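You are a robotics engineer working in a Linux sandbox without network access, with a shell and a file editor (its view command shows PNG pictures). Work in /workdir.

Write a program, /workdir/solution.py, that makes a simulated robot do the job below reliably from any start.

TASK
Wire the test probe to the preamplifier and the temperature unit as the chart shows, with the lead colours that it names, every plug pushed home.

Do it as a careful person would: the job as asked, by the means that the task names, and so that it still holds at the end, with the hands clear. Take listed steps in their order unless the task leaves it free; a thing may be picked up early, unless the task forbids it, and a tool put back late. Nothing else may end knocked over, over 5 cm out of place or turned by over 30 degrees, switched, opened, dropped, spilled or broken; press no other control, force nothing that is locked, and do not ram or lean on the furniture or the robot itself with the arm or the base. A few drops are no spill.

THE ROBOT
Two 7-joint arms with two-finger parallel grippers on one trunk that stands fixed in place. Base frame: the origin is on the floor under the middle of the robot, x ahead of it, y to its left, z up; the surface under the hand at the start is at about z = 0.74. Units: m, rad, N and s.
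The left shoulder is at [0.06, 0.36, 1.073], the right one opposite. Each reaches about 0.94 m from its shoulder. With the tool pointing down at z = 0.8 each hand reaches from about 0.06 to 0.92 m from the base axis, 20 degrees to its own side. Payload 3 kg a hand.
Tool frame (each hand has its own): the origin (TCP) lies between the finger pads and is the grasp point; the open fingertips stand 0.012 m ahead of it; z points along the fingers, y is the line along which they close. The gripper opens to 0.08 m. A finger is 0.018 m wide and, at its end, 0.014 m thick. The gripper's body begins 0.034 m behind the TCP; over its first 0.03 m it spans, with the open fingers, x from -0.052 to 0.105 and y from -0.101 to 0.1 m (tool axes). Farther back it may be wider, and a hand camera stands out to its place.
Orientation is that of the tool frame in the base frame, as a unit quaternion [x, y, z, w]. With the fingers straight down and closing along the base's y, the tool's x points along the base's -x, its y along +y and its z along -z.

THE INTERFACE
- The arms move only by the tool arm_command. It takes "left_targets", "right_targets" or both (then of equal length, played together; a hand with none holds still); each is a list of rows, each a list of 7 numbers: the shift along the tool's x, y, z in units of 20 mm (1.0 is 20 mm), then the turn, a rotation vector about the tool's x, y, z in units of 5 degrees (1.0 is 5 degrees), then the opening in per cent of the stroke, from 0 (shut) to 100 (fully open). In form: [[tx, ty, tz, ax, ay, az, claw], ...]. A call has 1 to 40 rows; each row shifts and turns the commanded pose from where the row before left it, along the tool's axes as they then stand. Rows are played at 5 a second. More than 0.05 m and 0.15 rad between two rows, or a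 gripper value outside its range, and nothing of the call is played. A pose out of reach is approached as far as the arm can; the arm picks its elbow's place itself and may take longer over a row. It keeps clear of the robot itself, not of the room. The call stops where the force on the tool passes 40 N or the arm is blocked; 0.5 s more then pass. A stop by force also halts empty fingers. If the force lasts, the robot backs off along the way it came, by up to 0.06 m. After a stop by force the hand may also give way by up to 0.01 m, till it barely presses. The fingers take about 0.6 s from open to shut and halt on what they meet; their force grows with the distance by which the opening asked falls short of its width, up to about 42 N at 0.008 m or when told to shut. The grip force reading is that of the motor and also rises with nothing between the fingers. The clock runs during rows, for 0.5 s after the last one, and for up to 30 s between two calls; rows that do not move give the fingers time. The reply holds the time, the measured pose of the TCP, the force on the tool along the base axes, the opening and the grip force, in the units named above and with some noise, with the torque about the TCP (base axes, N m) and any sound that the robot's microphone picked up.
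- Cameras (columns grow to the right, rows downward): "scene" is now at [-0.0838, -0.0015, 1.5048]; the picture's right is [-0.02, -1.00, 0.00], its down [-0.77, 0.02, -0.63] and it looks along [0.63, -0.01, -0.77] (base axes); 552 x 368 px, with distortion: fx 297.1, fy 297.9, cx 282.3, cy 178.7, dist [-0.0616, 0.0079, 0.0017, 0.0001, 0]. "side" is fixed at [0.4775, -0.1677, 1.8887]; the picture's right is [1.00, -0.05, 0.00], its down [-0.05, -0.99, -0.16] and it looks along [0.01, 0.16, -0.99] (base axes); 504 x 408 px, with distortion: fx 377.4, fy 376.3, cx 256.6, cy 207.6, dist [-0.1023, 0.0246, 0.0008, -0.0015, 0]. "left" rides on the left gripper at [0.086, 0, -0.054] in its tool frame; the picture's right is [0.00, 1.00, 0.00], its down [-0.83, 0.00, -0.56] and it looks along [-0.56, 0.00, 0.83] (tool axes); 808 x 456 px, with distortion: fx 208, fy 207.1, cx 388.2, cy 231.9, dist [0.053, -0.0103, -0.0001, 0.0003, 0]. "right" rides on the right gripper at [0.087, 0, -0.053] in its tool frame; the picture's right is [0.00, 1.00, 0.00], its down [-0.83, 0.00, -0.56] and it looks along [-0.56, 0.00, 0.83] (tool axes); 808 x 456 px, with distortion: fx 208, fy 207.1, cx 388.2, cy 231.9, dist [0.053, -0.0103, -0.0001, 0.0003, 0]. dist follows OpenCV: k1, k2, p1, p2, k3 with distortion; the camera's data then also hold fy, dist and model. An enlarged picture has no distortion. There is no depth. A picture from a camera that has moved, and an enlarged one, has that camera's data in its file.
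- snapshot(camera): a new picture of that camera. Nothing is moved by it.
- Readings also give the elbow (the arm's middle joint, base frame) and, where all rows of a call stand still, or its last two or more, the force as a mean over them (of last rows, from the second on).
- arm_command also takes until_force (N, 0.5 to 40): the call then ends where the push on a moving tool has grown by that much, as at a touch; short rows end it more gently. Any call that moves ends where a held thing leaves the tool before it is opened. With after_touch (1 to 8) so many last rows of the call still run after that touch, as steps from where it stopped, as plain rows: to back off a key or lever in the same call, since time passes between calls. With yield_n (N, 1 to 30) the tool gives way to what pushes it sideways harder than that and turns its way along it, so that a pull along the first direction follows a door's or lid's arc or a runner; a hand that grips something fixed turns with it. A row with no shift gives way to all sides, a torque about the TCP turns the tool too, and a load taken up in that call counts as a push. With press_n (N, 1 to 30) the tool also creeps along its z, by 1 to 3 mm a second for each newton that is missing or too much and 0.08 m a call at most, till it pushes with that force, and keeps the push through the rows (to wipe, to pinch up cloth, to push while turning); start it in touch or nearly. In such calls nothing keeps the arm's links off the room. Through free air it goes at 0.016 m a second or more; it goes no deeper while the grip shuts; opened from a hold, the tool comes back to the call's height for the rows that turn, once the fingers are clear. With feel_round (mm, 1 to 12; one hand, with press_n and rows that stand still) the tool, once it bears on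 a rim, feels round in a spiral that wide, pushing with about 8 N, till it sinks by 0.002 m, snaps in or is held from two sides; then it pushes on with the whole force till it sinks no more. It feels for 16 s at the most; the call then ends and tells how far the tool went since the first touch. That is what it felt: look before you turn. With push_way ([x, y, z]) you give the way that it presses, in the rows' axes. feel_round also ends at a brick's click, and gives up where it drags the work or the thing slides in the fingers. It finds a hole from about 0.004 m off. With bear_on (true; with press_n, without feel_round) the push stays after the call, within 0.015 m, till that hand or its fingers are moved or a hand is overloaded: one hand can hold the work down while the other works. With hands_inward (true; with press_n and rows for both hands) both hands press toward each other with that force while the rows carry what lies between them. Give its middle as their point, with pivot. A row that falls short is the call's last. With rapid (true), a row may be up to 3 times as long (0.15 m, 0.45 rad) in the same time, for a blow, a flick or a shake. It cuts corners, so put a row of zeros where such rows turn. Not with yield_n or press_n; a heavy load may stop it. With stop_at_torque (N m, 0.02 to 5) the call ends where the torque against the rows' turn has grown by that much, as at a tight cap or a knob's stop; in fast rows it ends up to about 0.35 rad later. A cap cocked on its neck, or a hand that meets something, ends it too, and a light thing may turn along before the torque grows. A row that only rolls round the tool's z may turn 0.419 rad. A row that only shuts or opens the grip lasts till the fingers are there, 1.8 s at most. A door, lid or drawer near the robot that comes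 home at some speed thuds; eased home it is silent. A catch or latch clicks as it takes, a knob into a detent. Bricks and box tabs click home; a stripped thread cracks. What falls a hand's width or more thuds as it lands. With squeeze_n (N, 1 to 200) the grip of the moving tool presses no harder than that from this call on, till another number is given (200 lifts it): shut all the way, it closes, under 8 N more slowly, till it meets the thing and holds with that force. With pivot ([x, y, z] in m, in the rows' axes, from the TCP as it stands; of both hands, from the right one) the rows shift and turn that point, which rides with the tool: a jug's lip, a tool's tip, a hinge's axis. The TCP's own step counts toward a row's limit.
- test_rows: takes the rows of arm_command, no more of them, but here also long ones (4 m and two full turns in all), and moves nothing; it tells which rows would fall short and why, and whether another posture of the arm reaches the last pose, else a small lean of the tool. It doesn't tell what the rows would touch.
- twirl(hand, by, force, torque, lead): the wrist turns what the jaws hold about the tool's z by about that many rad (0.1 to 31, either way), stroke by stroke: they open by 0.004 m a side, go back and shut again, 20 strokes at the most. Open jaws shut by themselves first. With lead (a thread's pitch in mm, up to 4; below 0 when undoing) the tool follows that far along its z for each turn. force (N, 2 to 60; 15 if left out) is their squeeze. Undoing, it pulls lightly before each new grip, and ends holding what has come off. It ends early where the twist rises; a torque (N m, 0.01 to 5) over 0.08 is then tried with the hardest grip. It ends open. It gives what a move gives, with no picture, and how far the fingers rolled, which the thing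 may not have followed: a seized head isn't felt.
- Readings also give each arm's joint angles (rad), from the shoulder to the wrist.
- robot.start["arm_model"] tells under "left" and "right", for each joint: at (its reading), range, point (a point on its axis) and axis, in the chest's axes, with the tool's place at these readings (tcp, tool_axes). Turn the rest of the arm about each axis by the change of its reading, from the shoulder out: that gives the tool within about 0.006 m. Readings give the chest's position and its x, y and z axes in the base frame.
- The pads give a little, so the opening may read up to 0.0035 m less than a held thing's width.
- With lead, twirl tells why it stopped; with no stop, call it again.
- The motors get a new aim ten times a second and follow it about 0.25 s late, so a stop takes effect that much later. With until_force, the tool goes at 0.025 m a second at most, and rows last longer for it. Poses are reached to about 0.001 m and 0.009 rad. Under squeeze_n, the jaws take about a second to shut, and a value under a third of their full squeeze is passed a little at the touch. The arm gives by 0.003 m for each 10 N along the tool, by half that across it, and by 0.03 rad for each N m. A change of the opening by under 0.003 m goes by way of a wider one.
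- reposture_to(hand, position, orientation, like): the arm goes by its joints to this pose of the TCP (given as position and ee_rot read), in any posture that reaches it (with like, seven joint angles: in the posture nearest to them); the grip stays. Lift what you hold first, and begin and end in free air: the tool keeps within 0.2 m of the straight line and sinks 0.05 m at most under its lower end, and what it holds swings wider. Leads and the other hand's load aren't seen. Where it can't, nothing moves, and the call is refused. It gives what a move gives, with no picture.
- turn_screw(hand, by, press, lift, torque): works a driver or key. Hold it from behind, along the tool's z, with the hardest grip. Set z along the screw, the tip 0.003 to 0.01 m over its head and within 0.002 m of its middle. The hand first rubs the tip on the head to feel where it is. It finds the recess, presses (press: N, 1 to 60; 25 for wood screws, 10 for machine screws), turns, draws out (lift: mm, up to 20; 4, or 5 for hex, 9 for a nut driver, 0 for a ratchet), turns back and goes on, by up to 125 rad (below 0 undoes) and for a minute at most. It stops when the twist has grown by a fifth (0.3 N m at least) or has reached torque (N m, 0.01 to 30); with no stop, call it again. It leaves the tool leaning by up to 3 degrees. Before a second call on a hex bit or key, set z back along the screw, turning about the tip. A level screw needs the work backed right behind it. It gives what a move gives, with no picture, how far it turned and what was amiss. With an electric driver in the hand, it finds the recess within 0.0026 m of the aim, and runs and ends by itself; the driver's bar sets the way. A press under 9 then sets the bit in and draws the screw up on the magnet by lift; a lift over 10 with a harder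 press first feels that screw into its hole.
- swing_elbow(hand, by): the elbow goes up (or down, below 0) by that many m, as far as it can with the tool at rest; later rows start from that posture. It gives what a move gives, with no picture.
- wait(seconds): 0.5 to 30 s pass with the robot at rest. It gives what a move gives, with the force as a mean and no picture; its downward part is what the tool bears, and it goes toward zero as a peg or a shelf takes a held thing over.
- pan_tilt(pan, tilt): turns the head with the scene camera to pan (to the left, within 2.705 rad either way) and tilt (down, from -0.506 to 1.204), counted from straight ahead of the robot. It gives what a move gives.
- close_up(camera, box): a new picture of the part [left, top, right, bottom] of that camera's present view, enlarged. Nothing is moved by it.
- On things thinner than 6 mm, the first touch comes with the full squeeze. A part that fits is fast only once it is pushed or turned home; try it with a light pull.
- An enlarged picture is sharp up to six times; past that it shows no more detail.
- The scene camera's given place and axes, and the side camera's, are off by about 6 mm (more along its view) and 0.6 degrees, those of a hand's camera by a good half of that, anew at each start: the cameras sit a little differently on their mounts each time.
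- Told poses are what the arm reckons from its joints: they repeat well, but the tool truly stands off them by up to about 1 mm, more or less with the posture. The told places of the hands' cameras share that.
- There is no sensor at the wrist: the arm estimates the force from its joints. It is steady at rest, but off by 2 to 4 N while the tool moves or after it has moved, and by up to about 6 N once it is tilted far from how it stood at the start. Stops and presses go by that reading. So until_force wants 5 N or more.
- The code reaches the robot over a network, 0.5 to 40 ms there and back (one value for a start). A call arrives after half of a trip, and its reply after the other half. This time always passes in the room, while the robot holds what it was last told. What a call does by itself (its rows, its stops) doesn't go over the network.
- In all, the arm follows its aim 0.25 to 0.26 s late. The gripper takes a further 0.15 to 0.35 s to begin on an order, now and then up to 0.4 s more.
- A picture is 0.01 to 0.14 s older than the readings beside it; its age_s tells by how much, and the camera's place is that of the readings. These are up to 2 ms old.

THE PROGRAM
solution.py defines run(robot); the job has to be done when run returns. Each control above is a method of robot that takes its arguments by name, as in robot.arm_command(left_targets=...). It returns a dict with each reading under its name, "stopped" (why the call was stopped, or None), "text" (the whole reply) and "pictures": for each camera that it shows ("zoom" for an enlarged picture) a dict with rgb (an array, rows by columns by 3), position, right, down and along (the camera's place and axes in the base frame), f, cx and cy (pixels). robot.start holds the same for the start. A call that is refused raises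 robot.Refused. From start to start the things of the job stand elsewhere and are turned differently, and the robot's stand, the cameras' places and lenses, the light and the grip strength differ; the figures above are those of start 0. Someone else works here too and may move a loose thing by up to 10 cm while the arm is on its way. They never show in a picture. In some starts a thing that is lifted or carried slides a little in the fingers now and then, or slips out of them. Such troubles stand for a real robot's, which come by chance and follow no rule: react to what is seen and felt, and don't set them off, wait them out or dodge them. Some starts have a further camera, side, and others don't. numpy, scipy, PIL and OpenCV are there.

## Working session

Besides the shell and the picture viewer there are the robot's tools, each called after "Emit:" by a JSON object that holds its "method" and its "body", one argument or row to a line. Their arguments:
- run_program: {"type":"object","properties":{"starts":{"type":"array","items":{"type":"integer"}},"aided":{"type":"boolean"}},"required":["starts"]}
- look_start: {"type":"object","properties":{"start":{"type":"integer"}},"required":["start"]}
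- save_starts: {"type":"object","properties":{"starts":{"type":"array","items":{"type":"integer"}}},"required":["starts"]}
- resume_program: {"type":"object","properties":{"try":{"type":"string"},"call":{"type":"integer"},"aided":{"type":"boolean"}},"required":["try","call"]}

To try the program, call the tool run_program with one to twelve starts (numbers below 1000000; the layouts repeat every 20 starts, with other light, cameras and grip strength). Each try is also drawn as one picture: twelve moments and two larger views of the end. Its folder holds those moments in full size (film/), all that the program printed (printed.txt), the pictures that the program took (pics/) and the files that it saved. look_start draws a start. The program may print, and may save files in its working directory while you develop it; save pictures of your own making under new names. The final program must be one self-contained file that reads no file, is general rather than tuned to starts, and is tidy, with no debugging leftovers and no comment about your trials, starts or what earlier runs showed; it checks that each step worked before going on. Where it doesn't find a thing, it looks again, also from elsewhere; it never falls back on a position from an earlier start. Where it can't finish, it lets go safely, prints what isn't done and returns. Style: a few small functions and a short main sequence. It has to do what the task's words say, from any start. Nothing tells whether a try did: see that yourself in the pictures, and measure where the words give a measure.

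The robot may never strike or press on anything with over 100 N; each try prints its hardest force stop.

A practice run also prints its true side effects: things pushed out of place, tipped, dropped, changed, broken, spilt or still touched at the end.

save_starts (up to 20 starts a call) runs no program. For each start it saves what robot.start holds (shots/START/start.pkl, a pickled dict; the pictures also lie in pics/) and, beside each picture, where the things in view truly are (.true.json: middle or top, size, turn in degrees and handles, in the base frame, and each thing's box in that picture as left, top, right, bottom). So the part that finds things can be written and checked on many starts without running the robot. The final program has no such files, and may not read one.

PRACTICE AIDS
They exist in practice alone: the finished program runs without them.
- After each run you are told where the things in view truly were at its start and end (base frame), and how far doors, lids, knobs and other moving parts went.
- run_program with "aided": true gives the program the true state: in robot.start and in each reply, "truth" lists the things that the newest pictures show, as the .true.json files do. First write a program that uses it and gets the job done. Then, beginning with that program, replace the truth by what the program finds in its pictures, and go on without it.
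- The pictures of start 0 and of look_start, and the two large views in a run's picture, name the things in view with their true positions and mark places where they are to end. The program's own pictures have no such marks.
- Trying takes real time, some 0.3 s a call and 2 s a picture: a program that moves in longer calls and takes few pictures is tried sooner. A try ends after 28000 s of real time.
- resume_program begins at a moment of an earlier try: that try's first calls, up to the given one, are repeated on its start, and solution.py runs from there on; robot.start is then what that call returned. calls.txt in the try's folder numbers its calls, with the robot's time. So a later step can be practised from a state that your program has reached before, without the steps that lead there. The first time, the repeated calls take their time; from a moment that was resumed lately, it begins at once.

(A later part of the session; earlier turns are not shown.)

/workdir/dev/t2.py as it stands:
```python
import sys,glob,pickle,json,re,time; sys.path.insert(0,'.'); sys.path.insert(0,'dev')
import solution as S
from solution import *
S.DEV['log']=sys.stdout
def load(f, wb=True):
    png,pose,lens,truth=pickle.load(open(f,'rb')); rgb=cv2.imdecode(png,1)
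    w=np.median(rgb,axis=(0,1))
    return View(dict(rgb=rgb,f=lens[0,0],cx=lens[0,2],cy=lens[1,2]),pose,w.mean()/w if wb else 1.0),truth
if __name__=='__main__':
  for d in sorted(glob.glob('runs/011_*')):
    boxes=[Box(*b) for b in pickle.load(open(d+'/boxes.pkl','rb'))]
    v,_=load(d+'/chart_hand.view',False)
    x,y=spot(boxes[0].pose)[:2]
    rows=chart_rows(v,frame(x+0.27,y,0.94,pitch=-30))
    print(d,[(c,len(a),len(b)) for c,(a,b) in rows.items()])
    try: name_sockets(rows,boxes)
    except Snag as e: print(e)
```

```bash
cd /workdir && cat src/f_do.py
```

```text
# ---------------------------------------------------------------- handling

def around(pose, reach):
    return place(pose, lattice([-reach, reach], [-reach, reach], [0]))


def measure_plug(hand, grasp, upper):
    """The pose of a plug, from a view of it and a second one from lower down."""
    near = [one for one in loose_plugs(upper, grasp.colour, spot(grasp.part), 0.1)
            if norm(spot(one[1]) - spot(grasp.part)) < 0.015 and one[1][:3, 0] @ grasp.part[:3, 0] > 0.9]
    if not near:
        raise Snag("the plug is no longer there")
    grasp.part = max(near, key=lambda one: one[0])[1]
    hand.go(raised(grasp.pose, TABLE + 0.06), until_force=15)
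    views = [upper, hand.look(around(grasp.part, 0.03))]
    plug, score = fit_plug(views, grasp.colour, grasp.part, [0.003, 0.001, 0.003, 2, 3])
    #D log('MEASURE', pp(plug), score, 'clutter', grasp.clutter(upper), truth_of(grasp.colour, plug))
    if plug[2, 3] < PLUG_Z + 0.0018 and plug[2, 0] > -0.12:
        plug, score = fit_plug(views, grasp.colour, grasp.part, [0.002, 0.001, 0, 2, 0])
        #D log('FLAT', pp(plug), score, truth_of(grasp.colour, plug))
    if score < 0.2:
        raise Snag("the plug is no longer there")
    return plug


def measure_cable(grasp, view):
    """The pose of a piece of cable, from a view along it."""
    near = [pose for pose in cable_pieces(view, grasp.colour, spot(grasp.part), 0.03)
            if abs(pose[:3, 0] @ grasp.part[:3, 0]) > 0.8]
    if not near:
        raise Snag("the cable is no longer there")
    piece = min(near, key=lambda pose: norm(spot(pose) - spot(grasp.part)))
    #D log('CABLE', pp(piece))
    return piece @ frame(yaw=180 * (piece[:3, 0] @ grasp.part[:3, 0] < 0))


def holding(hand, grasp):
    return hand.opening == 0 and abs(hand.width - grasp.thickness) < 0.0014


def sink(hand, height):
    """Lower the hand to a height, the last millimetres slowly. Tells whether it got there."""
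    for above, step in ((0.003, 0.004), (0, 0.001)):
        if hand.play(between(hand.goal, frame(z=height + above - hand.pose[2, 3]) @ hand.goal, step, 1), until_force=8):
            break
    return hand.pose[2, 3] < height + 0.003


def pick(bench, hand, grasp):
    """Take a plug or a cable from the table and lift it."""
    bench.setbacks.append(spot(grasp.part))
    hand.opening = 0.05
    hand.travel(raised(grasp.pose, OVERHEAD))
    hand.go(raised(grasp.pose))
    view = hand.look(around(grasp.part, 0.045))
    #D log('CLUTTER', grasp.clutter(view))
    if grasp.clutter(view) > 0.045 * bench.failures(grasp):
        raise Snag("another lead is in the way of the fingers")
    grasp.part = measure_cable(grasp, view) if grasp.slack else measure_plug(hand, grasp, view)
    if bench.room(grasp.pose) < 0.002:
        raise Snag("there is no room for the hand")
    hand.opening = grasp.opening
    hand.go(frame(z=0.02) @ grasp.pose, step=0.01, until_force=15)
    hand.settle(frame(z=0.02) @ grasp.pose)
    if not sink(hand, grasp.pose[2, 3]):
        raise Snag("something is in the way of the fingers")
    hand.set_fingers(0)
    if not holding(hand, grasp):
        raise Snag("the fingers did not close on the one thing")
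    hand.carry(raised(hand.goal))
    bench.setbacks.pop()


def unplug(bench, hand, grasp, socket):
    """Take the plug that is in a socket, draw it out and lift it."""
    check_box(hand, socket.box, socket.offset)
    home = stance(bench, socket, grasp.grip)[0]
    above = home @ frame(z=0.025)
    hand.opening = 0.026
    hand.go(raised(above))
    hand.go(above, backed(home, socket, 0.001), step=0.01, until_force=TUG)
    hand.set_fingers(0)
    socket.wired = not hand.empty
    if not holding(hand, grasp):
        release(hand)
        raise Snag("the fingers did not close on a plug in the socket")
    socket.wired = False
    hand.go(backed(home, socket, 0.022), step=0.002, until_force=15)
    hand.carry(raised(hand.goal))


def release(hand, opening=0.026):
    """Open the fingers a little and draw them off along their own line, then up."""
    hand.set_fingers(max(opening, hand.width + 0.01, hand.opening))
    clear = hand.goal @ frame(z=0.025)
    hand.go(clear, raised(clear, max(HIGH, clear[2, 3])), step=0.02)


def lay_down(hand, grasp, rest):
    """Bring the held lead's plug down at rest, backing up meanwhile so that it lies straight."""
    pose, drift = grasp.laying(rest), max(grasp.slack - 0.035, 0.03)
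    hand.play(between(hand.goal, raised(frame(drift) @ pose, HIGH + grasp.slack / 3), 0.02, 0.1), until_force=TUG)
    hand.play(between(hand.goal, frame(-drift) @ raised(hand.goal, pose[2, 3] + 0.015), 0.02, 1), until_force=TUG)
    sink(hand, pose[2, 3] + 0.001)
    release(hand, 0.036)


def sight_in(hand, socket, grip, doubt):
    """With the pin before the socket, see how the plug has slipped in the fingers. Gives the grip as it is now.

    With doubt, a slip that is within the error of seeing it is not believed.
    """
    view = hand.look(place(socket.pose, lattice([0], [-0.085, 0.085], [-0.03, 0.04])))
    shade = cv2.GaussianBlur(np.log(view.tint(socket.colour) + 0.08), (0, 0), 1)
    rise, pitch, _ = lattice(np.arange(-0.008, 0.005, 0.00025), range(-12, 25), [0]).T
    slips, plug = frame(REAR, 0, rise, 0, pitch) @ frame(-REAR), hand.pose @ inv(grip)
    contrast = edge_contrast(view, shade, plug, plug @ slips, (0.0004, 0.0008))
    #D log('SIGHT', pp(slips[np.argmax(contrast)]), contrast.max(), 'true in hand', truth_of(socket.colour, plug))
    #D keep(f"sight{DEV['calls']}_{socket.colour}", view, plug)
    if contrast.max() < 0.4:
        raise Snag("the plug has slipped in the fingers")
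    tip = slips[np.argmax(contrast)] @ frame(TIP)
    rise, pitch = (seen - doubt * np.clip(seen, -error, error) for seen, error in ((tip[2, 3], 0.0012), (slope(tip), 2.5)))
    return frame(TIP) @ inv(frame(TIP, 0, rise, 0, min(pitch, slope(grip) - LEAST_TILT))) @ grip


def push_home(hand, grasp, socket, home):
    """Push the plug in by small steps, giving way sideways, until it snaps. Tells whether it did."""
    axis = socket.pose[:3, 0]
    hand.go(backed(home, socket, 0.017), step=0.005)
    hand.settle(backed(home, socket, 0.017))
    hand.play([backed(hand.goal, socket, -0.002)] * 3)
    rest, snapped, felt = hand.force, False, False
    for _ in range(40):
        load = hand.force - rest
        push, short = -load @ axis, (spot(home) - spot(hand.pose)) @ axis
        snapped |= "snap" in hand.heard
        #D log('push', round(short * 1000, 1), round(push, 1), np.round(socket.pose[:3, :3].T @ load, 1)[1:], hand.heard)
        if push > 8 and short > 0.0085 and not felt:
            felt = True
            hand.play([hand.goal] * 2, press_n=9, feel_round=5, push_way=(axis @ hand.goal[:3, :3] * hand.FLIP).tolist())
            #D log('FELT', DEV['text'][-400:])
            hand.goal = hand.pose
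            continue
        if push > (10 if snapped or short > 0.0095 else 18) or short < -0.005 or not holding(hand, grasp):
            break
        aside = load + push * axis
        step = axis * (0.002 if push < 6 else 0.001) + 0.0001 * aside * (norm(aside) > 2)
        if hand.play([frame(*step) @ hand.goal] * 3):
            break
    hand.play([backed(hand.goal, socket, max(push, 0) * 0.0003)])
    return snapped


def seated(view, socket):
    """Whether a view of the face shows the right plug home in the socket."""
    home = socket.pose @ frame(-HOME)
    plug, score = fit_plug([view], socket.colour, home, [0.004, 0.0005, 0, 1, 0], pivot=HOME + 0.004)
    #D log('SEATED', socket.colour, pp(inv(home) @ plug), score, truth_of(socket.colour, home))
    #D keep(f"seat{DEV['calls']}_{socket.colour}{socket.offset:.3f}", view, home)
    return score > 0.15 and (inv(home) @ plug)[0, 3] > -0.0045


def plug_in(bench, hand, grasp, socket):
    """Take the held plug to its socket and push it home, allowing for how it is seen to lie in the fingers."""
    for doubt in (True, False):
        check_box(hand, socket.box, socket.offset)
        if not holding(hand, grasp):
            raise Snag("the plug has slipped in the fingers")
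        home, planned = stance(bench, socket, grasp.grip)
        ready = backed(home, socket, 0.022)
        hand.carry(raised(ready))
        hand.go(frame(z=0.008) @ ready, step=0.01, until_force=15)
        hand.go(ready, step=0.002, until_force=15)
        home, room = stance(bench, socket, sight_in(hand, socket, grasp.grip, doubt))
        #D log('STANCE', pp(home), room)
        if room < min(planned, 0) - 0.001:
            raise Snag("there is no room for the hand")
        socket.wired = push_home(hand, grasp, socket, home)
        if socket.wired:
            return release(hand)
        hand.go(backed(home, socket, 0.022), step=0.005)
        hand.carry(raised(hand.goal))
    raise Snag("the plug did not go in")


def let_go(bench, hand, grasp):
    """After a snag: put down what the hand holds, and get it clear."""
    if hand.empty or hand.goal[2, 3] < TABLE + 0.03:
        return release(hand)
    hand.play(between(hand.goal, raised(hand.goal, max(hand.goal[2, 3], HIGH)), 0.02, 1), until_force=TUG)
    lay_down(hand, grasp, free_place(bench, hand, grasp, spot(hand.pose), *bench.anchors(grasp.colour)))


def make_move(bench, hand, grasp, socket, rest=None, way=()):
    """Take a lead along a way, then plug it in or, without a socket, lay it down at rest."""
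    bench.moves.append(grasp)
    #D DEV['colour'] = grasp.colour
    try:
        if socket and socket.wired:
            unplug(bench, hand, grasp, socket)
        else:
            pick(bench, hand, grasp)
        hand.carry(*way)
        #D log('LAID', truths(DEV['colour']))
        if socket:
            plug_in(bench, hand, grasp, socket)
        else:
            lay_down(hand, grasp, rest)
    except Snag:
        let_go(bench, hand, grasp)
        raise


def nudge(bench, socket):
    """Turn a socket's box by a few degrees, by pushing the far end of its face with shut fingers."""
    box, hand = socket.box, nearer_hand(bench.hands, socket.box.pose)
    box.nudges += 1
    park(*bench.hands)
    check_box(hand, box)
    ready = box.pose @ frame(-0.025, -np.sign(socket.offset) * (BOX_WIDTH[box.count] / 2 - 0.022), 0.02, pitch=TILT)
    if bench.room(ready) > 0.005:
        hand.opening = 0
        hand.go(raised(ready))
        hand.go(ready, step=0.01, until_force=15)
        hand.play(between(ready, backed(ready, socket, -0.028), 0.003, 1), until_force=30)
        hand.go(ready, raised(ready), step=0.02)
        #D was = box.pose
        check_box(hand, box)
        #D log('NUDGE', pp(was), pp(box.pose), stance(bench, socket, LONG_GRIP)[1])


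def make_room(bench):
    """Nudge any box that stands so close to the next that the hand cannot get to one of its sockets."""
    bare = replace(bench, sockets=[])
    for socket in bench.sockets:
        while not socket.wired and socket.box.nudges < 3 and stance(bare, socket, LONG_GRIP)[1] < 0.003:
            nudge(bench, socket)


def inspect(bench):
    """Look at every socket, and redo the first one whose plug is not seen home. Tells whether all were."""
    for box in bench.boxes:
        park(*bench.hands)
        hand = nearer_hand(bench.hands, box.pose)
        view = check_box(hand, box)
        for socket in bench.sockets:
            if socket.box is box and not seated(view, socket) and not seated(check_box(hand, box, socket.offset), socket):
                make_move(bench, hand, grasp_in(bench, socket), socket)
                return False
    return True


def wire(bench):
    """Make moves until every plug is in and is seen to be home."""
    for _ in range(32):
        try:
            if not all(socket.wired for socket in bench.sockets):
                make_room(bench)
                make_move(bench, *choose(bench, *survey(bench)))
            elif inspect(bench):
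                #D print('wired', _, 'moves', bench.snags, 'snags')
                return
        except Snag as snag:
            #D log('SNAG', snag)
            bench.snags += 1
    loose = [colour for colour in HUES if bench.open_sockets(colour)]
    raise Snag("these leads are not wired: " + ", ".join(loose) if loose else "not every plug was seen home")


def prepare(hands):
    """Set up the cameras, find the boxes and read the chart."""
    for hand in hands:
        hand.travel(frame(0.38, hand.pose[1, 3], 1.12))
    for hand in hands:
        calibrate(hand)
        park(hand)
    boxes = find_boxes(hands)
    return Bench(hands, boxes, read_chart(hands, boxes))


def run(robot):
    hands = [Hand(robot, "left"), Hand(robot, "right")]
    try:
        wire(prepare(hands))
    except Snag as snag:
        print("Not done:", snag)
    for hand in hands:
        with suppress(Snag):
            park(hand)
```

```bash
cd /workdir && cat src/b_boxes.py src/d_plugs.py
```

```text
# ---------------------------------------------------------------- boxes and sockets

@dataclass(eq=False)
class Box:
    pose: np.ndarray                      # the middle of the row of sockets
    count: int
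    face: np.ndarray = None               # picture of the front, from just under the sockets to its top
    nudges: int = 0

    @property
    def offsets(self):
        return SOCKET_PITCH[self.count] * ((self.count - 1) / 2 - np.arange(self.count))

    def corners(self, margin):
        half = BOX_WIDTH[self.count] / 2 + margin
        return place(self.pose, lattice([0], [-half, half], [-0.015 - margin, 0.06 + margin]))

    def cut(self, y, z, width, height):
        row, column = np.array(self.face.shape) // 2 - [round((z - LABEL_Z) / TILE_RES), round(y / TILE_RES)]
        across, up = round(width / TILE_RES / 2), round(height / TILE_RES / 2)
        return self.face[row - up:row + up + 1, column - across:column + across + 1]

    def tiles(self):
        """The sockets and the pieces of print on the face, as (y, z, picture)."""
        places = [(y + aside, LABEL_Z) for y in self.offsets for aside in (-0.008, 0.008)]
        places += [(y, 0) for y in self.offsets] + [(y, TITLE_Z) for y in np.arange(-0.06, 0.061, 0.02)]
        places = np.round(np.array(places) / TILE_RES) * TILE_RES
        return [(y, z, self.cut(y, z, TILE, TILE)) for y, z in places]


@dataclass(eq=False)
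class Socket:
    box: Box
    offset: float
    colour: str                           # of the lead that belongs in it
    wired: bool = False

    @property
    def pose(self):
        return self.box.pose @ frame(y=self.offset)


def radii(res):
    steps = np.arange(-round(TILE / res / 2), round(TILE / res / 2) + 1) * res
    return np.hypot(*np.meshgrid(steps, steps))


def socket_tile(res):
    """What a socket looks like: a dark hole in a light ring with a dark outline."""
    shade = np.select([radii(res) < 0.0034, radii(res) < 0.0093], [0, 1], 0.3)
    return cv2.GaussianBlur(shade.astype(np.float32), (0, 0), 0.0006 / res)


def match_tile(image, tile, res):
    """Likeness of the tile's round middle to each place in the image."""
    mask = (radii(res) < 0.0102).astype(np.float32)
    likeness = cv2.matchTemplate(image - image.mean(), tile - tile.mean(), cv2.TM_CCOEFF_NORMED, mask=mask)
    return np.where(np.abs(likeness) <= 1, likeness, 0)


def find_sockets(view, res=0.0008):
    """Floor-plan places at which the view shows a socket, as (likeness, x, y)."""
    found, tile = [], socket_tile(res)
    grey = cv2.GaussianBlur(view.grey, (0, 0), 0.7)
    for yaw, reach in product((-25, 0, 25), np.arange(0.14, 0.54, 0.0015)):
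        pose = frame(*spot(view.pose)[:2], SOCKET_Z, yaw) @ frame(reach)
        likeness = match_tile(view.flat(grey, pose, 0.7, TILE, res), tile, res)[0]
        for column in np.flatnonzero(likeness > 0.7):
            found.append((likeness[column], *place(pose, [0, (len(likeness) // 2 - column) * res, 0])[0, :2]))
    return found


def group_sockets(found):
    """Boxes, from left to right, wherever sockets stand in an evenly spaced row."""
    sockets, boxes = [], []
    for _, *point in sorted(found, reverse=True):
        if all(norm(point - other) > 0.03 for other in sockets):
            sockets.append(np.array(point))
    for count in sorted(SOCKET_PITCH, reverse=True):
        for left, right in product(sockets, sockets):
            across = left - right
            row = np.linspace(left, right, count)
            if (across[1] > 0.6 * norm(across) and abs(norm(across) / (count - 1) / SOCKET_PITCH[count] - 1) < 0.1
                    and all(norm(sockets - point, axis=1).min() < 0.008 for point in row)
                    and all(norm(row.mean(0) - spot(box.pose)[:2]) > 0.16 for box in boxes)):
                boxes.append(Box(frame(*row.mean(0), SOCKET_Z, np.degrees(np.arctan2(-across[0], across[1]))), count))
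    return sorted(boxes, key=lambda box: -box.pose[1, 3])


def align(view, pose, tiles, least):
    """The pose at which a face with these tiles (y, z, picture) is seen, or None if too few of them fit."""
    for reach in (0.012, 0.003):
        points, seen = [], []
        for y, z, tile in tiles:
            patch = view.flat(view.grey, pose @ frame(0, y, z), TILE + 2 * reach, TILE + 2 * reach, TILE_RES)
            likeness = match_tile(patch, tile, TILE_RES)
            _, best, _, peak = cv2.minMaxLoc(likeness)
            if best > 0.7:
                points.append((0, y, z))
                seen.append((0, *((y, z) + (len(likeness) // 2 - np.array(peak)) * TILE_RES)))
        if len(points) < least:
            return None
        seen = view.pixels(place(pose, seen))
        millimetre = view.lens[0, 0] / norm(spot(pose) - spot(view.pose)) / 1000

        def misses(change):
            moved = pose @ frame(*change)
            return np.append((view.pixels(place(moved, points)) - seen) / millimetre, (moved[2, 3] - SOCKET_Z) * 200)

        fit = least_squares(misses, np.zeros(4), loss="soft_l1", f_scale=0.3, x_scale=[1, 1, 1, 1000])
        pose = pose @ frame(*fit.x)
    #D log('align', len(tiles), len(points), np.sum(norm(fit.fun[:-1].reshape(-1, 2), axis=1) < 1), 'rms', fit.fun[:-1].std(), pp(pose))
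    return pose if np.sum(norm(fit.fun[:-1].reshape(-1, 2), axis=1) < 1) >= least else None


def nearer_hand(hands, pose):
    return hands[int(pose[1, 3] < 0)]


def park(*hands):
    """Take empty hands out of the way, and unwind their arms."""
    for hand in hands:
        pose = frame(0.42, 0.43 * hand.outward, 1.1)
        if hand.goal[2, 3] < BOX_TOP:
            hand.go(raised(hand.goal))
        hand.opening = 0.08
        if not np.allclose(hand.goal, pose):
            hand.travel(pose)
        if not np.allclose(hand.joints, POSTURES[hand.side], atol=0.6):
            hand.reposture(pose)


def before(pose):
    """Where a hand stands to see the face round a socket or of a box."""
    return pose @ frame(-0.075, 0, 0.118, pitch=TILT)


def study_face(hands, box, aside=0.0):
    """Look at a box from the front, to learn its exact pose and keep a picture of its face."""
    hand = nearer_hand(hands, box.pose)
    hand.travel(before(box.pose @ frame(y=aside)))
    view = hand.look(box.corners(0.02))
    park(hand)
    pose = align(view, box.pose, [(y, 0, socket_tile(TILE_RES)) for y in box.offsets], box.count)
    if pose is not None:
        box.pose = pose
        box.face = view.flat(view.grey, pose @ frame(z=LABEL_Z), BOX_WIDTH[box.count], 0.076, TILE_RES)
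    return pose is not None


def find_boxes(hands):
    """The three boxes, looked for from one place after another."""
    boxes = []
    for x, y in ((0.47, 0.18), (0.52, 0.3), (0.52, 0.05), (0.45, 0.38)):
        found = []
        for hand in hands:
            hand.travel(frame(x, y * hand.outward, 0.98, pitch=18))
            found += find_sockets(hand.look(lattice([x + 0.06, x + 0.38], hand.pose[1, 3] + [-0.27, 0.27], [0.76, 0.81])))
            park(hand)
        for box in group_sockets(found):
            #D log('group', box.count, pp(box.pose))
            if all(norm(spot(box.pose) - spot(other.pose)) > 0.15 for other in boxes) and study_face(hands, box):
                boxes.append(box)
        if len(boxes) == 3:
            return sorted(boxes, key=lambda box: -box.pose[1, 3])
    raise Snag("the three boxes were not found")


def rediscover(view, box, res=0.0016):
    """Where within a hand's breadth of its last place the view shows the face of a box that was moved."""
    face = cv2.resize(box.face, None, fx=TILE_RES / res, fy=TILE_RES / res, interpolation=cv2.INTER_AREA)
    grey, found = cv2.GaussianBlur(view.grey, (0, 0), 1.2), []
    for yaw, ahead in product(range(-30, 31, 6), np.arange(-0.12, 0.121, 0.003)):
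        pose = box.pose @ frame(ahead, yaw=yaw)
        strip = view.flat(grey, pose @ frame(z=LABEL_Z), BOX_WIDTH[box.count] + 0.26, (len(face) + 2) * res, res)
        likeness = cv2.matchTemplate(strip, face, cv2.TM_CCOEFF_NORMED).max(0)
        found.append((likeness.max(), pose @ frame(y=(len(likeness) / 2 - np.argmax(likeness)) * res)))
    return max(found, key=lambda one: one[0])[1]


def check_box(hand, box, offset=0.0):
    """Go in front of a box and measure its pose anew, following it if it was moved. Gives the view."""
    for _ in range(3):
        hand.travel(before(box.pose @ frame(y=offset)))
        view = hand.look(box.corners(0.02))
        pose = align(view, box.pose, box.tiles(), 5)
        if pose is not None:
            box.pose = pose
            return view
        hand.travel(frame(-0.04, 0, 0.04) @ hand.goal)
        view = hand.look(box.corners(0.12))
        pose = align(view, rediscover(view, box), box.tiles(), 5)
        #D log('REDISCOVER', pose is not None and pp(pose))
        box.pose = box.pose if pose is None else pose
    raise Snag("a box was lost from sight")


# ---------------------------------------------------------------- seeing plugs and cables

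def plug_outline(plug, eye):
    """Points on the outline of a plug's coloured part as seen from eye, and the ways outward, in the plug's axes."""
    sight = place(inv(plug), eye)[0]
    sight /= norm(sight)
    axis = np.array([1.0, 0, 0])
    side = np.cross(axis, sight) / norm(np.cross(axis, sight))
    bulge, ahead, slant = np.cross(axis, side) * np.sign(sight[0]), np.cross(sight, side), abs(sight[0])
    edges = [(x * axis + sign * RADIUS * side, sign * side)
             for x in np.linspace(REAR, FRONT, 2 + round(7 * norm(sight[1:]))) for sign in (-1, 1)]
    edges += [((REAR - back) * axis + sign * (0.0057 - 0.18 * back) * side, sign * side)
              for back in np.linspace(0.003, 0.012, 4) for sign in (-1, 1) if back * norm(sight[1:]) > RADIUS * slant]
    for angle, (x, sign) in product(np.radians(np.arange(18, 180, 12)), ((FRONT, 1), (REAR, -1))):
        if sign > 0 or abs(np.cos(angle)) > 0.65:
            way = slant * np.cos(angle) * side + sign * np.sin(angle) * ahead
            edges.append((x * axis + RADIUS * (np.cos(angle) * side + sign * np.sin(angle) * bulge), way / norm(way)))
    return np.swapaxes(edges, 0, 1)


def edge_contrast(view, image, plug, poses, gaps):
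    """For each of the poses near plug: by how much the image is stronger inside the outline than outside."""
    points, ways = plug_outline(plug, spot(view.pose))
    return np.mean([view.sample(image, place(poses, points - gap * ways))
                    - view.sample(image, place(poses, points + gap * ways)) for gap in gaps], axis=(0, 2))


def fit_plug(views, colour, plug, spread, pivot=0.0):
    """The pose near plug whose outline best fits the views, and its contrast.

    Spread is the doubt in x, y, z, yaw and pitch; the turns are about a point that far ahead of the middle.
    """
    tints = [cv2.GaussianBlur(view.tint(colour), (0, 0), 1) for view in views]

    def moved(trials):
        return plug @ frame(pivot) @ frame(*trials.T) @ frame(-pivot)

    def contrast(trials):
        poses = moved(trials)
        return np.mean([edge_contrast(view, tint, plug, poses, gaps) for view, tint in zip(views, tints)], axis=0)

    for gaps, scale in (((0.001, 0.002, 0.004), 1), ((0.0004, 0.0008, 0.0016), 0.4)):
        best, score = search(contrast, scale * np.array(spread), rounds=10)
        plug = moved(best)
    return plug, score


def from_above(view, colour, middle, size):
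    """A colour's tint on a level square, a millimetre to the pixel, and all turns of a pose at one of its pixels."""
    above = frame(*middle, pitch=-90)
    plan = view.flat(view.tint(colour), above, size, size, 0.001)
    return plan, lambda pixel: frame(*place(above, [0, *(len(plan) // 2 - pixel) * 0.001])[0], np.arange(0, 360, 5))


def loose_plugs(view, colour, middle, size):
    """Plugs of a colour that lie within a square of the table, as (contrast, pose)."""
    plan, turns_at = from_above(view, colour, [*middle[:2], PLUG_Z], size)
    solid = np.uint8(cv2.GaussianBlur(plan, (0, 0), 1.2) > 0.25)
    cores = cv2.erode(solid, cv2.getStructuringElement(cv2.MORPH_ELLIPSE, (11, 11)))
    _, _, stats, centres = cv2.connectedComponentsWithStats(cores)
    found = []
    for centre in centres[1:][stats[1:, cv2.CC_STAT_AREA] < 700]:
        turns = turns_at(centre)
        along = view.share(colour, turns, np.linspace(-0.026, -0.012, 8), [-0.002, 0, 0.002])
        beyond = view.share(colour, turns, [0.015, 0.021], [-0.004, 0.004])
        plug, score = max((fit_plug([view], colour, turns[np.argmax(along - beyond)] @ frame(yaw=flip) @ frame(0.003),
                                    [0.003, 0.002, 0, 8, 0]) for flip in (0, 180)), key=lambda fit: fit[1])
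        #D log('cand', colour, pp(plug), score)
        if score > 0.125:
            found.append((score, plug))
    return found


def mark_pin(view, colour, plug):
    """Count a plug's bare metal end as part of its lead in a view."""
    ends = view.pixels(place(plug, lattice([FRONT, TIP], [0], [0]))).astype(int).tolist()
    cv2.line(view.tint(colour), *ends, 1, round(RADIUS * view.lens[0, 0] / norm(spot(plug) - spot(view.pose))))


def cable_pieces(view, colour, middle, size):
    """Poses along the straight pieces of a colour's cable within a square of the table."""
    plan, turns_at = from_above(view, colour, [*middle[:2], CABLE_Z], size)
    plan, length, found = cv2.GaussianBlur(plan, (0, 0), 1.5), np.linspace(-0.014, 0.014, 15), []
    while plan.max() > 0.2:
        pixel = cv2.minMaxLoc(plan)[3]
        cv2.circle(plan, pixel, 12, 0, cv2.FILLED)
        turns = turns_at(np.array(pixel))
        contrast = view.share(colour, turns, length, [0]) - 2 * view.share(colour, turns, length, [-0.006, 0.006])
        if contrast.max() > 0.25:
            found.append(turns[np.argmax(contrast)])
    return found


def follow_cable(view, colour, plug):
    """The cable behind a loose plug, as (length of cable up to there, pose), as far as it can be followed."""
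    pose = plug @ frame(-0.025)
    for slack in np.arange(0.035, 0.13, 0.01):
        steps = raised(pose, np.interp(slack, [0.03, 0.07], [PLUG_Z, CABLE_Z])) @ frame(yaw=np.arange(-36, 37, 3))
        contrast = view.share(colour, steps, np.linspace(-0.018, -0.004, 8), [0])
        if contrast.max() < 0.15:
            return
        pose = steps[np.argmax(contrast)] @ frame(-0.01)
        yield slack, pose
```

```bash
cd /workdir && cat src/c_chart.py dev/tail.py dev/sq.sh dev/order.py dev/sh.fn; ls; ls dev; ls runs 2>/dev/null | tail -30
```

```text
# ---------------------------------------------------------------- the chart

def standard(ink):
    """A word's picture brought to a standard size in several slightly different ways, as unit vectors."""
    moments = cv2.moments(ink)
    x, y, wide, high = (moments[name] / moments["m00"] for name in ("m10", "m01", "mu20", "mu02"))
    wide, high = 2.1 * np.sqrt(wide), 2.1 * np.sqrt(high)
    ways = []
    for left, right in product((0.96, 1, 1.04), repeat=2):
        warp = np.array([[(left + right) * wide / 120, 0, x - left * wide], [0, high / 20, y - high]])
        word = cv2.warpAffine(ink, warp, (121, 41), flags=cv2.INTER_LINEAR | cv2.WARP_INVERSE_MAP)
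        word = cv2.GaussianBlur(word, (0, 0), 2).ravel()
        ways.append((word - word.mean()) / norm(word - word.mean()))
    return np.array(ways)


def words(grey):
    """The words in one line of print, dark on light or light on dark."""
    shade = np.log(cv2.GaussianBlur(grey, (0, 0), 0.8) + 20)
    shade *= np.sign(np.mean((shade - cv2.blur(shade, (41, 41))) ** 3))
    ink = cv2.morphologyEx(shade, cv2.MORPH_TOPHAT, cv2.getStructuringElement(cv2.MORPH_ELLIPSE, (17, 17)))
    ink = np.clip(ink / np.percentile(ink, 99) - 0.25, 0, 0.4)
    rows, columns = np.flatnonzero((ink > 0.15).sum(1) > 3), np.flatnonzero((ink > 0.15).sum(0) > 1)
    spans = np.split(columns, np.flatnonzero(np.diff(columns) > 0.36 * len(rows)) + 1)
    found = [standard(ink[:, span[0]:span[-1] + 1].copy()) for span in spans if len(span) > 6]
    if not found:
        raise Snag("a line of print is blank")
    return found


def cells(grey):
    """The corners of each outlined cell in an upright picture, clockwise from the top left."""
    paper = np.uint8(grey > 0.88 * cv2.blur(grey, (25, 25)))
    for outline in cv2.findContours(paper, cv2.RETR_LIST, cv2.CHAIN_APPROX_NONE)[0]:
        x, y = outline[:, 0].T
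        corners = np.float32(outline[[np.argmin(x + y), np.argmax(x - y), np.argmax(x + y), np.argmin(x - y)], 0])
        width, height = norm(corners[1] - corners[0]), norm(corners[3] - corners[0])
        if 30 < height < width / 2 and abs(cv2.contourArea(outline, oriented=True) / cv2.contourArea(corners) + 1) < 0.15:
            yield corners


def cell_words(grey, corners):
    width, height = int(norm(corners[1] - corners[0])), int(norm(corners[3] - corners[0]))
    upright = cv2.getPerspectiveTransform(corners, np.float32([[0, 0], [width, 0], [width, height], [0, height]]))
    return words(cv2.warpPerspective(grey, upright, (width, height))[4:-4, 3:-3])


def chart_rows(view, sheet):
    """For each colour of bar, the words in the two cells that the bar joins."""
    grey = view.flat(view.grey, sheet, 0.7, 0.45, 0.0006)
    tints = {colour: view.flat(view.tint(colour), sheet, 0.7, 0.45, 0.0006) for colour in HUES}
    rows, found = {}, list(cells(grey))
    for left, right, colour in product(found, found, HUES):
        x, y = np.linspace(left[1:3].mean(0), right[[0, 3]].mean(0), 12)[2:-2].astype(int).T
        if x[-1] > x[0] and tints[colour][y, x].min() > 0.2:
            rows[colour] = cell_words(grey, left), cell_words(grey, right)
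    return rows


def name_sockets(rows, boxes):
    """The socket that each cell names: its last word is a label, the one before ends a box's title."""
    sockets = [(box, y) for box in boxes for y in box.offsets]
    names = [(words(box.cut(0, TITLE_Z, BOX_WIDTH[box.count] - 0.008, 0.021))[-1],
              words(box.cut(y, LABEL_Z, SOCKET_PITCH[box.count] - 0.002, 0.023))[-1]) for box, y in sockets]
    named = {}
    for colour, cell in [(colour, cell) for colour, row in rows.items() for cell in row if len(cell) > 1]:
        likeness = [(cell[-2] @ title.T).max() + (cell[-1] @ label.T).max() for title, label in names]
        second, best = np.argsort(likeness)[-2:]
        #D log('name', colour, best, likeness[best], likeness[second])
        if likeness[best] > max(1.45, likeness[second] + 0.04):
            named[best] = Socket(*sockets[best], colour)
    if len(named) != 2 * len(HUES):
        raise Snag("the chart's names do not match the labels")
    return list(named.values())


def read_chart(hands, boxes):
    """The sockets to be wired. The chart is looked for behind one box after another."""
    for height, box in product((1.22, 1.15), boxes):
        x, y = spot(box.pose)[:2]
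        sheet, hand = frame(x + 0.27, y, 0.94, pitch=-30), nearer_hand(hands, box.pose)
        hand.travel(frame(x - 0.03, y, height, pitch=25))
        view = hand.look(place(sheet, lattice([0], [-0.3, 0.3], [-0.16, 0.16])))
        park(hand)
        try:
            return name_sockets(chart_rows(view, sheet), boxes)
        except Snag:
            study_face(hands, box, aside=0.03)
    raise Snag("the chart could not be read")


# ======================== development only
import pickle as _pickle, traceback as _tb, time as _time
np.set_printoptions(precision=4, suppress=True, linewidth=200)
DEV = dict(log=None, n=0, truth={}, calls=0, dir='.', text='')
def log(*a):
    a = [round(float(x), 4) if isinstance(x, (float, np.floating)) else x for x in a]
    print(f"[{DEV['calls']}]", *a, file=DEV['log'], flush=True)
def pp(pose):
    y, p, r = Rotation.from_matrix(pose[:3, :3]).as_euler('ZYX', degrees=True)
    return f"({pose[0,3]:.4f} {pose[1,3]:.4f} {pose[2,3]:.4f} y{y:.1f} p{-p:.1f} r{r:.1f})"
def log_reply(hand, r):
    extra = ' '.join(f'{k}={r[k]}' for k in r if k not in DEV['keys'] and k != 'truth' and 'allow a turn' not in k and 'mean' not in k and 'stop' not in k)
    log(f"   t={r['time']:.1f} {hand.side[0]} {pp(hand.pose)} err={np.round((spot(hand.pose)-spot(hand.goal))*1000,1)} F={np.round(hand.force,1)} w={hand.width} q={np.round(r[hand.side+'_joint angles'],1).tolist()} {(r['stopped'] or '')[:90]} {extra}")
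def save_image(name, im):
    im = np.clip(im, 0, 255).astype(np.uint8)
    DEV['n'] += 1
    cv2.imwrite(f"{DEV['dir']}/d{DEV['calls']:03d}_{name}.jpg", im[..., ::-1] if im.ndim == 3 else im)
def true_pose(t):
    return frame(*t['centre'], t['yaw'] + 90, 0)
class Recorder:
    def __init__(s, robot):
        s._r = robot; s.start = robot.start; s.Refused = robot.Refused
        s._f = open('rec.pkl', 'wb'); s._put('start', {}, robot.start)
    def _put(s, name, kw, r):
        r = dict(r); r['pictures'] = {c: dict(p, rgb=cv2.imencode('.png', p['rgb'])[1]) for c, p in r.get('pictures', {}).items()}
        _pickle.dump((name, kw, r), s._f); s._f.flush()
    def __getattr__(s, name):
        def call(**kw):
            DEV['calls'] += 1
            r = getattr(s._r, name)(**kw); s._put(name, kw, r)
            if 'truth' in r: DEV['truth'] = r['truth']
            DEV['text'] = r.get('text', ''); DEV['reply'] = r
            return r
        return call
_run = run
def run(robot):
    DEV['keys'] = set(robot.start); DEV['calls'] = 0
    if type(robot).__name__ != 'Replay':
        DEV['log'] = open('log.txt', 'w'); robot = Recorder(robot)
    t0 = _time.process_time()
    try: _run(robot)
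    except Exception:
        log(_tb.format_exc()); print(_tb.format_exc()[-600:])
    log('cpu', _time.process_time() - t0)
def truth_of(colour, pose):
    ts = [t for t in DEV['truth'] if t['name'] == colour + ' plug']
    if not ts: return 'no truth'
    t = min(ts, key=lambda t: norm(np.array(t['centre']) - spot(pose)))
    e = inv(pose) @ frame(*t['centre'], t['yaw'] + 90, 90 - t.get('tilt', 0))
    return f"T{np.round(spot(e) * 1000, 1)} y{heading(e):.0f} tilt{t.get('tilt')}"
def keep(name, view, extra=None):
    _pickle.dump((cv2.imencode('.png', view.rgb.clip(0, 255).astype(np.uint8))[1], view.pose, view.lens, (DEV['truth'], extra)), open(f"{DEV['dir']}/{name}.view", 'wb'))
def truths(colour):
    return ' '.join(f"({t['centre'][0]:.3f} {t['centre'][1]:.3f} {t['centre'][2]:.3f} y{(t['yaw']+270)%360-180:.0f} t{t.get('tilt')})" for t in DEV['truth'] if t['name'] == colour + ' plug')
#!/bin/bash
# sq.sh run [start]: short story of moves
for d in runs/$1_start${2:-*}; do echo "== $d $(tail -1 $d/printed.txt | cut -c1-100)"; grep -E "CHOOSE|SNAG|FELT|REDISCOVER|REPOSTURE|Error|passed|heard" $d/log.txt | grep -v "heard=[^ ]*snap" | sed -E 's/ p-?0.0 r-?0.0//g; s/0\.7480 //g; s/0\.7422 //; s/ skew 0(\.0)?//; s/ clutter 0.0 / /; s/ err=.*w=/ w=/; s/ q=\[[^]]*\]//; s/the force on the tool changed.*/force/; s/ 0\.78[0-9]+ y[-0-9.]+\)/)/; s/([0-9]\.[0-9]{3})[0-9]/\1/g' | cut -c1-${W:-130}; done
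import re,glob,sys,os
for d in sorted(sum([glob.glob(f'runs/{r}_start*') for r in sys.argv[1:]],[])):
    if not os.path.exists(d+'/log.txt'): continue
    out=''
    for l in open(d+'/log.txt'):
        m=re.search(r'CHOOSE \S+ (\w+) (\S+) (\w+)',l)
        if m: out+=' '+(m[3][0].upper() if m[2] in('plug','LONG') else m[3][0]+('R' if m[2]=='RESTART' else 'c'))
        if ' SNAG ' in l: out+='!'
        if ' FELT ' in l: out+='f'
        if ' REDISCOVER ' in l: out+='M'
        if ' NUDGE ' in l: out+=' n'
        if 'passed its limit' in l and 'SNAG' not in l: out+='#'
    t=re.findall(r't=([0-9.]+)',open(d+'/log.txt').read())
    print(d[5:],out[:130],'|',open(d+'/printed.txt').read().strip().splitlines()[-1:],t[-1:])
sh () 
{ 
    awk -v a=$2 -v b=$3 '{n=substr($1,2)+0} n>=a&&n<=b' runs/${1/\//_start}/log.txt | grep -vE "push|cand|align" | sed -E 's/ err=\[[^]]*\]//; s/stops so far.*//; s/ +/ /g' | cut -c1-${W:-200};
    echo
}
dev
pics
runs
shots
solution.py
src
start0
v
ba.py
base.py
build.py
cal.pkl
cands.pkl
elb.py
f1.py
h1.py
ins.py
land.py
lay.py
layouts.json
m1.py
mont.py
order.py
p1.py
peaks.py
pic.py
pl.sh
rp.py
sh.fn
sights.pkl
sm.sh
sol016.py
sol019.py
sq.sh
src_v1
src_v2
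src_v3
src_v4
sub.py
surveys.pkl
t1.py
t10.py
t11.py
t12.py
t13.py
t13b.py
t14.py
t15.py
t2.py
t20.py
t21.py
t22.py
t23.py
t24.py
t25.py
t26.py
t27.py
t28.py
t3.py
t4.py
t5.py
t6.py
t7.py
t8.py
tail.py
vw.py
x0.py
x1.py
x2.py
x3.py
x4.py
x_elbow.py
x_land.py
x_restart.py
016_start8
016_start9
017_start5
018_start9
019_start10
019_start12
019_start13
019_start19
019_start5
019_start6
020_start13
020_start3
021_start14
021_start19
022_start20
022_start21
022_start22
022_start23
022_start35
022_start36
022_start37
022_start38
023_start23
023_start24
023_start25
023_start26
023_start31
023_start34
023_start35
023_start39
```

```bash
cd /workdir && python3 dev/order.py 019 020 021 022 023; cat dev/t20.py; cat dev/t22.py | head -30; cat dev/ins.py
```

```text
019_start10  R R Y Y B B gc G gc# G | ['wired 10 moves 0 snags'] ['919.2']
019_start12  R R Y B B G gc G Y | ['wired 9 moves 0 snags'] ['850.4']
019_start13  R R Y Y B B G G | ['wired 8 moves 0 snags'] ['787.8']
019_start19  R R! R! R! Rf B B G yc Y yc yc Y gc! gc! gc! gc! gc! gc! gc! gc! gc! gc! gc! gc! gc! gc! gc! gc! gc! gc! gc! | ['Not done: these leads are not wired: green'] ['1681.9']
019_start5  R R Y Y B B G gc! G | ['wired 9 moves 1 snags'] ['817.8']
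019_start6  R R Y Y B B gc G G | ['wired 9 moves 0 snags'] ['873.5']
020_start13  | [] ['478.5']
020_start3  | [] ['444.3']
021_start14  R rR R B bR B G gR G yc Y yR Y | ['wired 13 moves 0 snags'] ['1352.4']
021_start19  R rR R B bR B G gR G Y yR Y! Y! Y! bRf B | ['wired 17 moves 3 snags'] ['1612.3']
022_start20  R R Y Y B B gc gc! G G | ['wired 10 moves 1 snags'] ['902.7']
022_start21  R R B B G G Y yR Y##! yR Y! yc! Y! yc! Y | ['wired 15 moves 5 snags'] ['1266.7']
022_start22  R R Y Y G! bc B B gc G G | ['wired 11 moves 1 snags'] ['1034.7']
022_start23  R R B B Y! yc! Gf gR gR gR Y yc gc! gc! yR G! yc! yR Y! G! yc! Y gR!!! G! G! gR gR G! gc! gR | ['Not done: these leads are not wired: green'] ['2138.4']
022_start35  R rc R#! R#! R! R! R! R#! R#! R! R#! R! R! R! R#! R#! Y Y R#! G G B B R! R! R! R! rRf R! R! R! R#! | ['Not done: these leads are not wired: red'] ['2343.5']
022_start36  R R Y Y B B G G | ['wired 8 moves 0 snags'] ['819.0']
022_start37  R R Y Y B B G gc G | ['wired 9 moves 0 snags'] ['857.2']
022_start38  R R Y Y B B G G | ['wired 8 moves 0 snags'] ['805.1']
023_start23  R R B B Y Y G G | ['wired 8 moves 0 snags'] ['833.8']
023_start24  R R B B yc Y Y G G | ['wired 9 moves 0 snags'] ['878.7']
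023_start25  R R Y Y B B G G | ['wired 8 moves 0 snags'] ['813.0']
023_start26  R R Y Y B B gc G G | ['wired 9 moves 0 snags'] ['909.8']
023_start31  G G Y Y B B R! R! R!!! R!!! R!!! R!!! R!!! R!!! R!!! R! R! R! | ['Not done: these leads are not wired: red'] ['1469.8']
023_start34  G G Y Y B B rc R R | ['wired 9 moves 0 snags'] ['929.1']
023_start35 # n# n# n R R B B G G Y##! Y yR Y | ['wired 10 moves 1 snags'] ['1164.7']
023_start39 # n# n R R B bc B! bc B G G Y yR! Y yR! Y yc! yR#! Y Y! Y! Y! Y! yc! Y! yc! yc! yR Yf | ['wired 27 moves 13 snags'] ['2177.2']
import sys; sys.path.insert(0,'dev')
from t2 import *
L=json.load(open('dev/layouts.json'))
def bench_of(b):
    boxes=[Box(frame(x,y,SOCKET_Z,a),c) for x,y,a,c in b]
    p,q,t=boxes
    socks=[Socket(p,0.025,'yellow'),Socket(p,-0.025,'blue'),Socket(p,-0.075,'green'),Socket(q,0.075,'green'),Socket(q,0.025,'blue'),Socket(q,-0.025,'yellow'),Socket(q,-0.075,'red'),Socket(t,0.035,'red')]
    return Bench([],boxes,socks)
if __name__=='__main__':
    b=bench_of(L['15']); s=b.sockets[-1]
    for wired in (False,True):
      b.sockets[-2].wired=wired
      for g in (GRIP,LONG_GRIP,frame(-0.012,0,0.0078,pitch=15),frame(-0.014,0,0.0078,pitch=20),frame(-0.014,0,0.0078,pitch=35)):
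        out=''
        for roll in (24,28,32,36,38,40,42):
            home=s.pose@frame(-HOME,roll=roll)@g; ready=backed(home,s,0.022)
            out+=' | %d: h%.1f r%.1f d%.1f T%.1f'%(roll,1000*b.room(home),1000*b.room(ready),1000*b.room(*between(raised(ready),ready,0.005,1)),1000*(place(home,HAND_HULL)[:,2].min()-TABLE))
        print(round(slope(g)),out)
    home=s.pose@frame(-HOME,roll=40)@LONG_GRIP; ready=backed(home,s,0.022)
    for pose in (home,ready):
        d=[b.clearance(p[None]) for p in place(pose,HAND_HULL)]
        for i in np.argsort(d)[:5]: print(HAND_HULL[i],round(d[i]*1000,1),place(pose,HAND_HULL[i]))
import sys; sys.path.insert(0,'dev')
from t2 import *
from collections import defaultdict
D=pickle.load(open('dev/surveys.pkl','rb'))
def view_of(e): return View(dict(rgb=cv2.imdecode(e[2],1),**e[3]),e[4],e[5])
if __name__=='__main__':
  T=defaultdict(list)
  for e in D:
    if not e[6]: continue
    v=view_of(e)
    for t in e[6]:
        if t['name'].endswith(' plug'):
            c=t['name'].split()[0]; px=v.pixels(np.array([t['centre']]))[0]
            if 20<px[0]<v.rgb.shape[1]-20 and 20<px[1]<v.rgb.shape[0]-20:
                x,y=px.astype(int); T[e[0],e[8],c].append(np.percentile(v.tint(c)[y-6:y+7,x-6:x+7],75))
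  for r in sorted({k[0] for k in T}):
    print(r, ' | '.join(' '.join('%s%.2f'%(c[0],np.median(T[r,s,c]) if T[r,s,c] else 0) for c in HUES) for s in ('left','right')))
import re,glob,sys
for d in sorted(sum([glob.glob(f'runs/{r}_start*') for r in sys.argv[2:]],[])):
    L=open(d+'/log.txt').read().splitlines()
    for i,l in enumerate(L):
        if ' STANCE ' in l and l[-1].isdigit() and float(l.split()[-1])<float(sys.argv[1]):
            ps=[];snap=False
            for m in L[i+1:i+140]:
                if re.search('CHOOSE|SIGHT|SNAG',m): break
                if '] push' in m: ps.append(m.split()[2]+':'+str(round(float(m.split()[3]))))
                snap|='snap' in m
            s=L[i-1].split()
            print(d[5:],s[0],'slip',s[4],s[6],s[-3:] and s[-1],re.search(r'p\S+ r\S+',l)[0],l.split()[-1],'SNAP' if snap else 'no',' '.join(ps[3:12]))
```

View /workdir/start0/pics/000_scene.png

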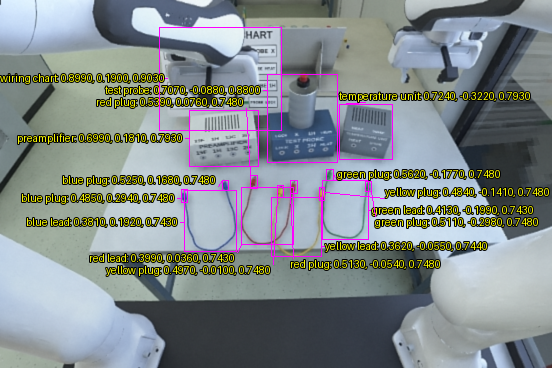

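```bash
cd /workdir && source dev/sh.fn; grep -n "NUDGE" runs/023_start35/log.txt | cut -c1-200; n=$(grep "NUDGE" runs/023_start35/log.txt | head -1 | sed -E 's/^\[([0-9]+)\].*/\1/'); W=260 sh 023_start35 $((n-8)) $n; grep -A3 "passed its limit" runs/023_start35/calls.txt | head -10 | cut -c1-400
```

```text
45:[56] NUDGE (0.6136 -0.3396 0.7846 y-35.3 p-0.0 r0.0) (0.6135 -0.3427 0.7846 y-33.9 p-0.0 r0.0) -0.0033
55:[68] NUDGE (0.6131 -0.3425 0.7844 y-34.0 p-0.0 r0.0) (0.6141 -0.3457 0.7847 y-32.7 p-0.0 r0.0) -0.0028
65:[80] NUDGE (0.6142 -0.3453 0.7851 y-32.7 p-0.0 r0.0) (0.6143 -0.3476 0.7843 y-31.6 p-0.0 r0.0) -0.0021
[48] t=64.2 r (0.5518 -0.2954 0.9019 y-35.5 p22.6 r-0.2) F=[-0.7 -2.4 0.3] w=0.0801 q=[-1.4, -0.9, 1.7, 2.5, 1.2, 0.6, 0.1] 
[50] t=65.9 r (0.5599 -0.3714 0.8716 y-35.4 p22.7 r-0.2) F=[-0.9 -0.6 -0.3] w=0.0 q=[-1.7, -0.9, 1.9, 2.5, 1.4, 0.5, -0.2] 
[51] t=69.2 r (0.5596 -0.3718 0.8031 y-35.3 p22.8 r-0.2) F=[ 0.3 -1.1 0.3] w=0.0 q=[-1.8, -0.9, 2.1, 2.4, 1.6, 0.4, -0.4] 
[52] t=71.4 r (0.5716 -0.3802 0.8035 y-35.1 p22.3 r-0.2) F=[-0.2 -1. -0.4] w=0.0 q=[-1.9, -1.0, 2.1, 2.3, 1.6, 0.4, -0.4] stopped in row 9 (right hand): the force on the tool passed its limit at 40 N (the reading 
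[53] t=73.1 r (0.5599 -0.3723 0.8716 y-35.1 p22.7 r0.2) F=[ 0.8 -1.8 -1.7] w=0.0 q=[-1.7, -0.9, 1.9, 2.5, 1.4, 0.5, -0.2] 
[55] t=75.1 r (0.5525 -0.2969 0.9021 y-35.2 p22.8 r-0.0) F=[ 0.6 -1.3 -0.2] w=0.0 q=[-1.4, -0.9, 1.8, 2.5, 1.2, 0.6, 0.1] 
[56] NUDGE (0.6136 -0.3396 0.7846 y-35.3 p-0.0 r0.0) (0.6135 -0.3427 0.7846 y-33.9 p-0.0 r0.0) -0.0033
```

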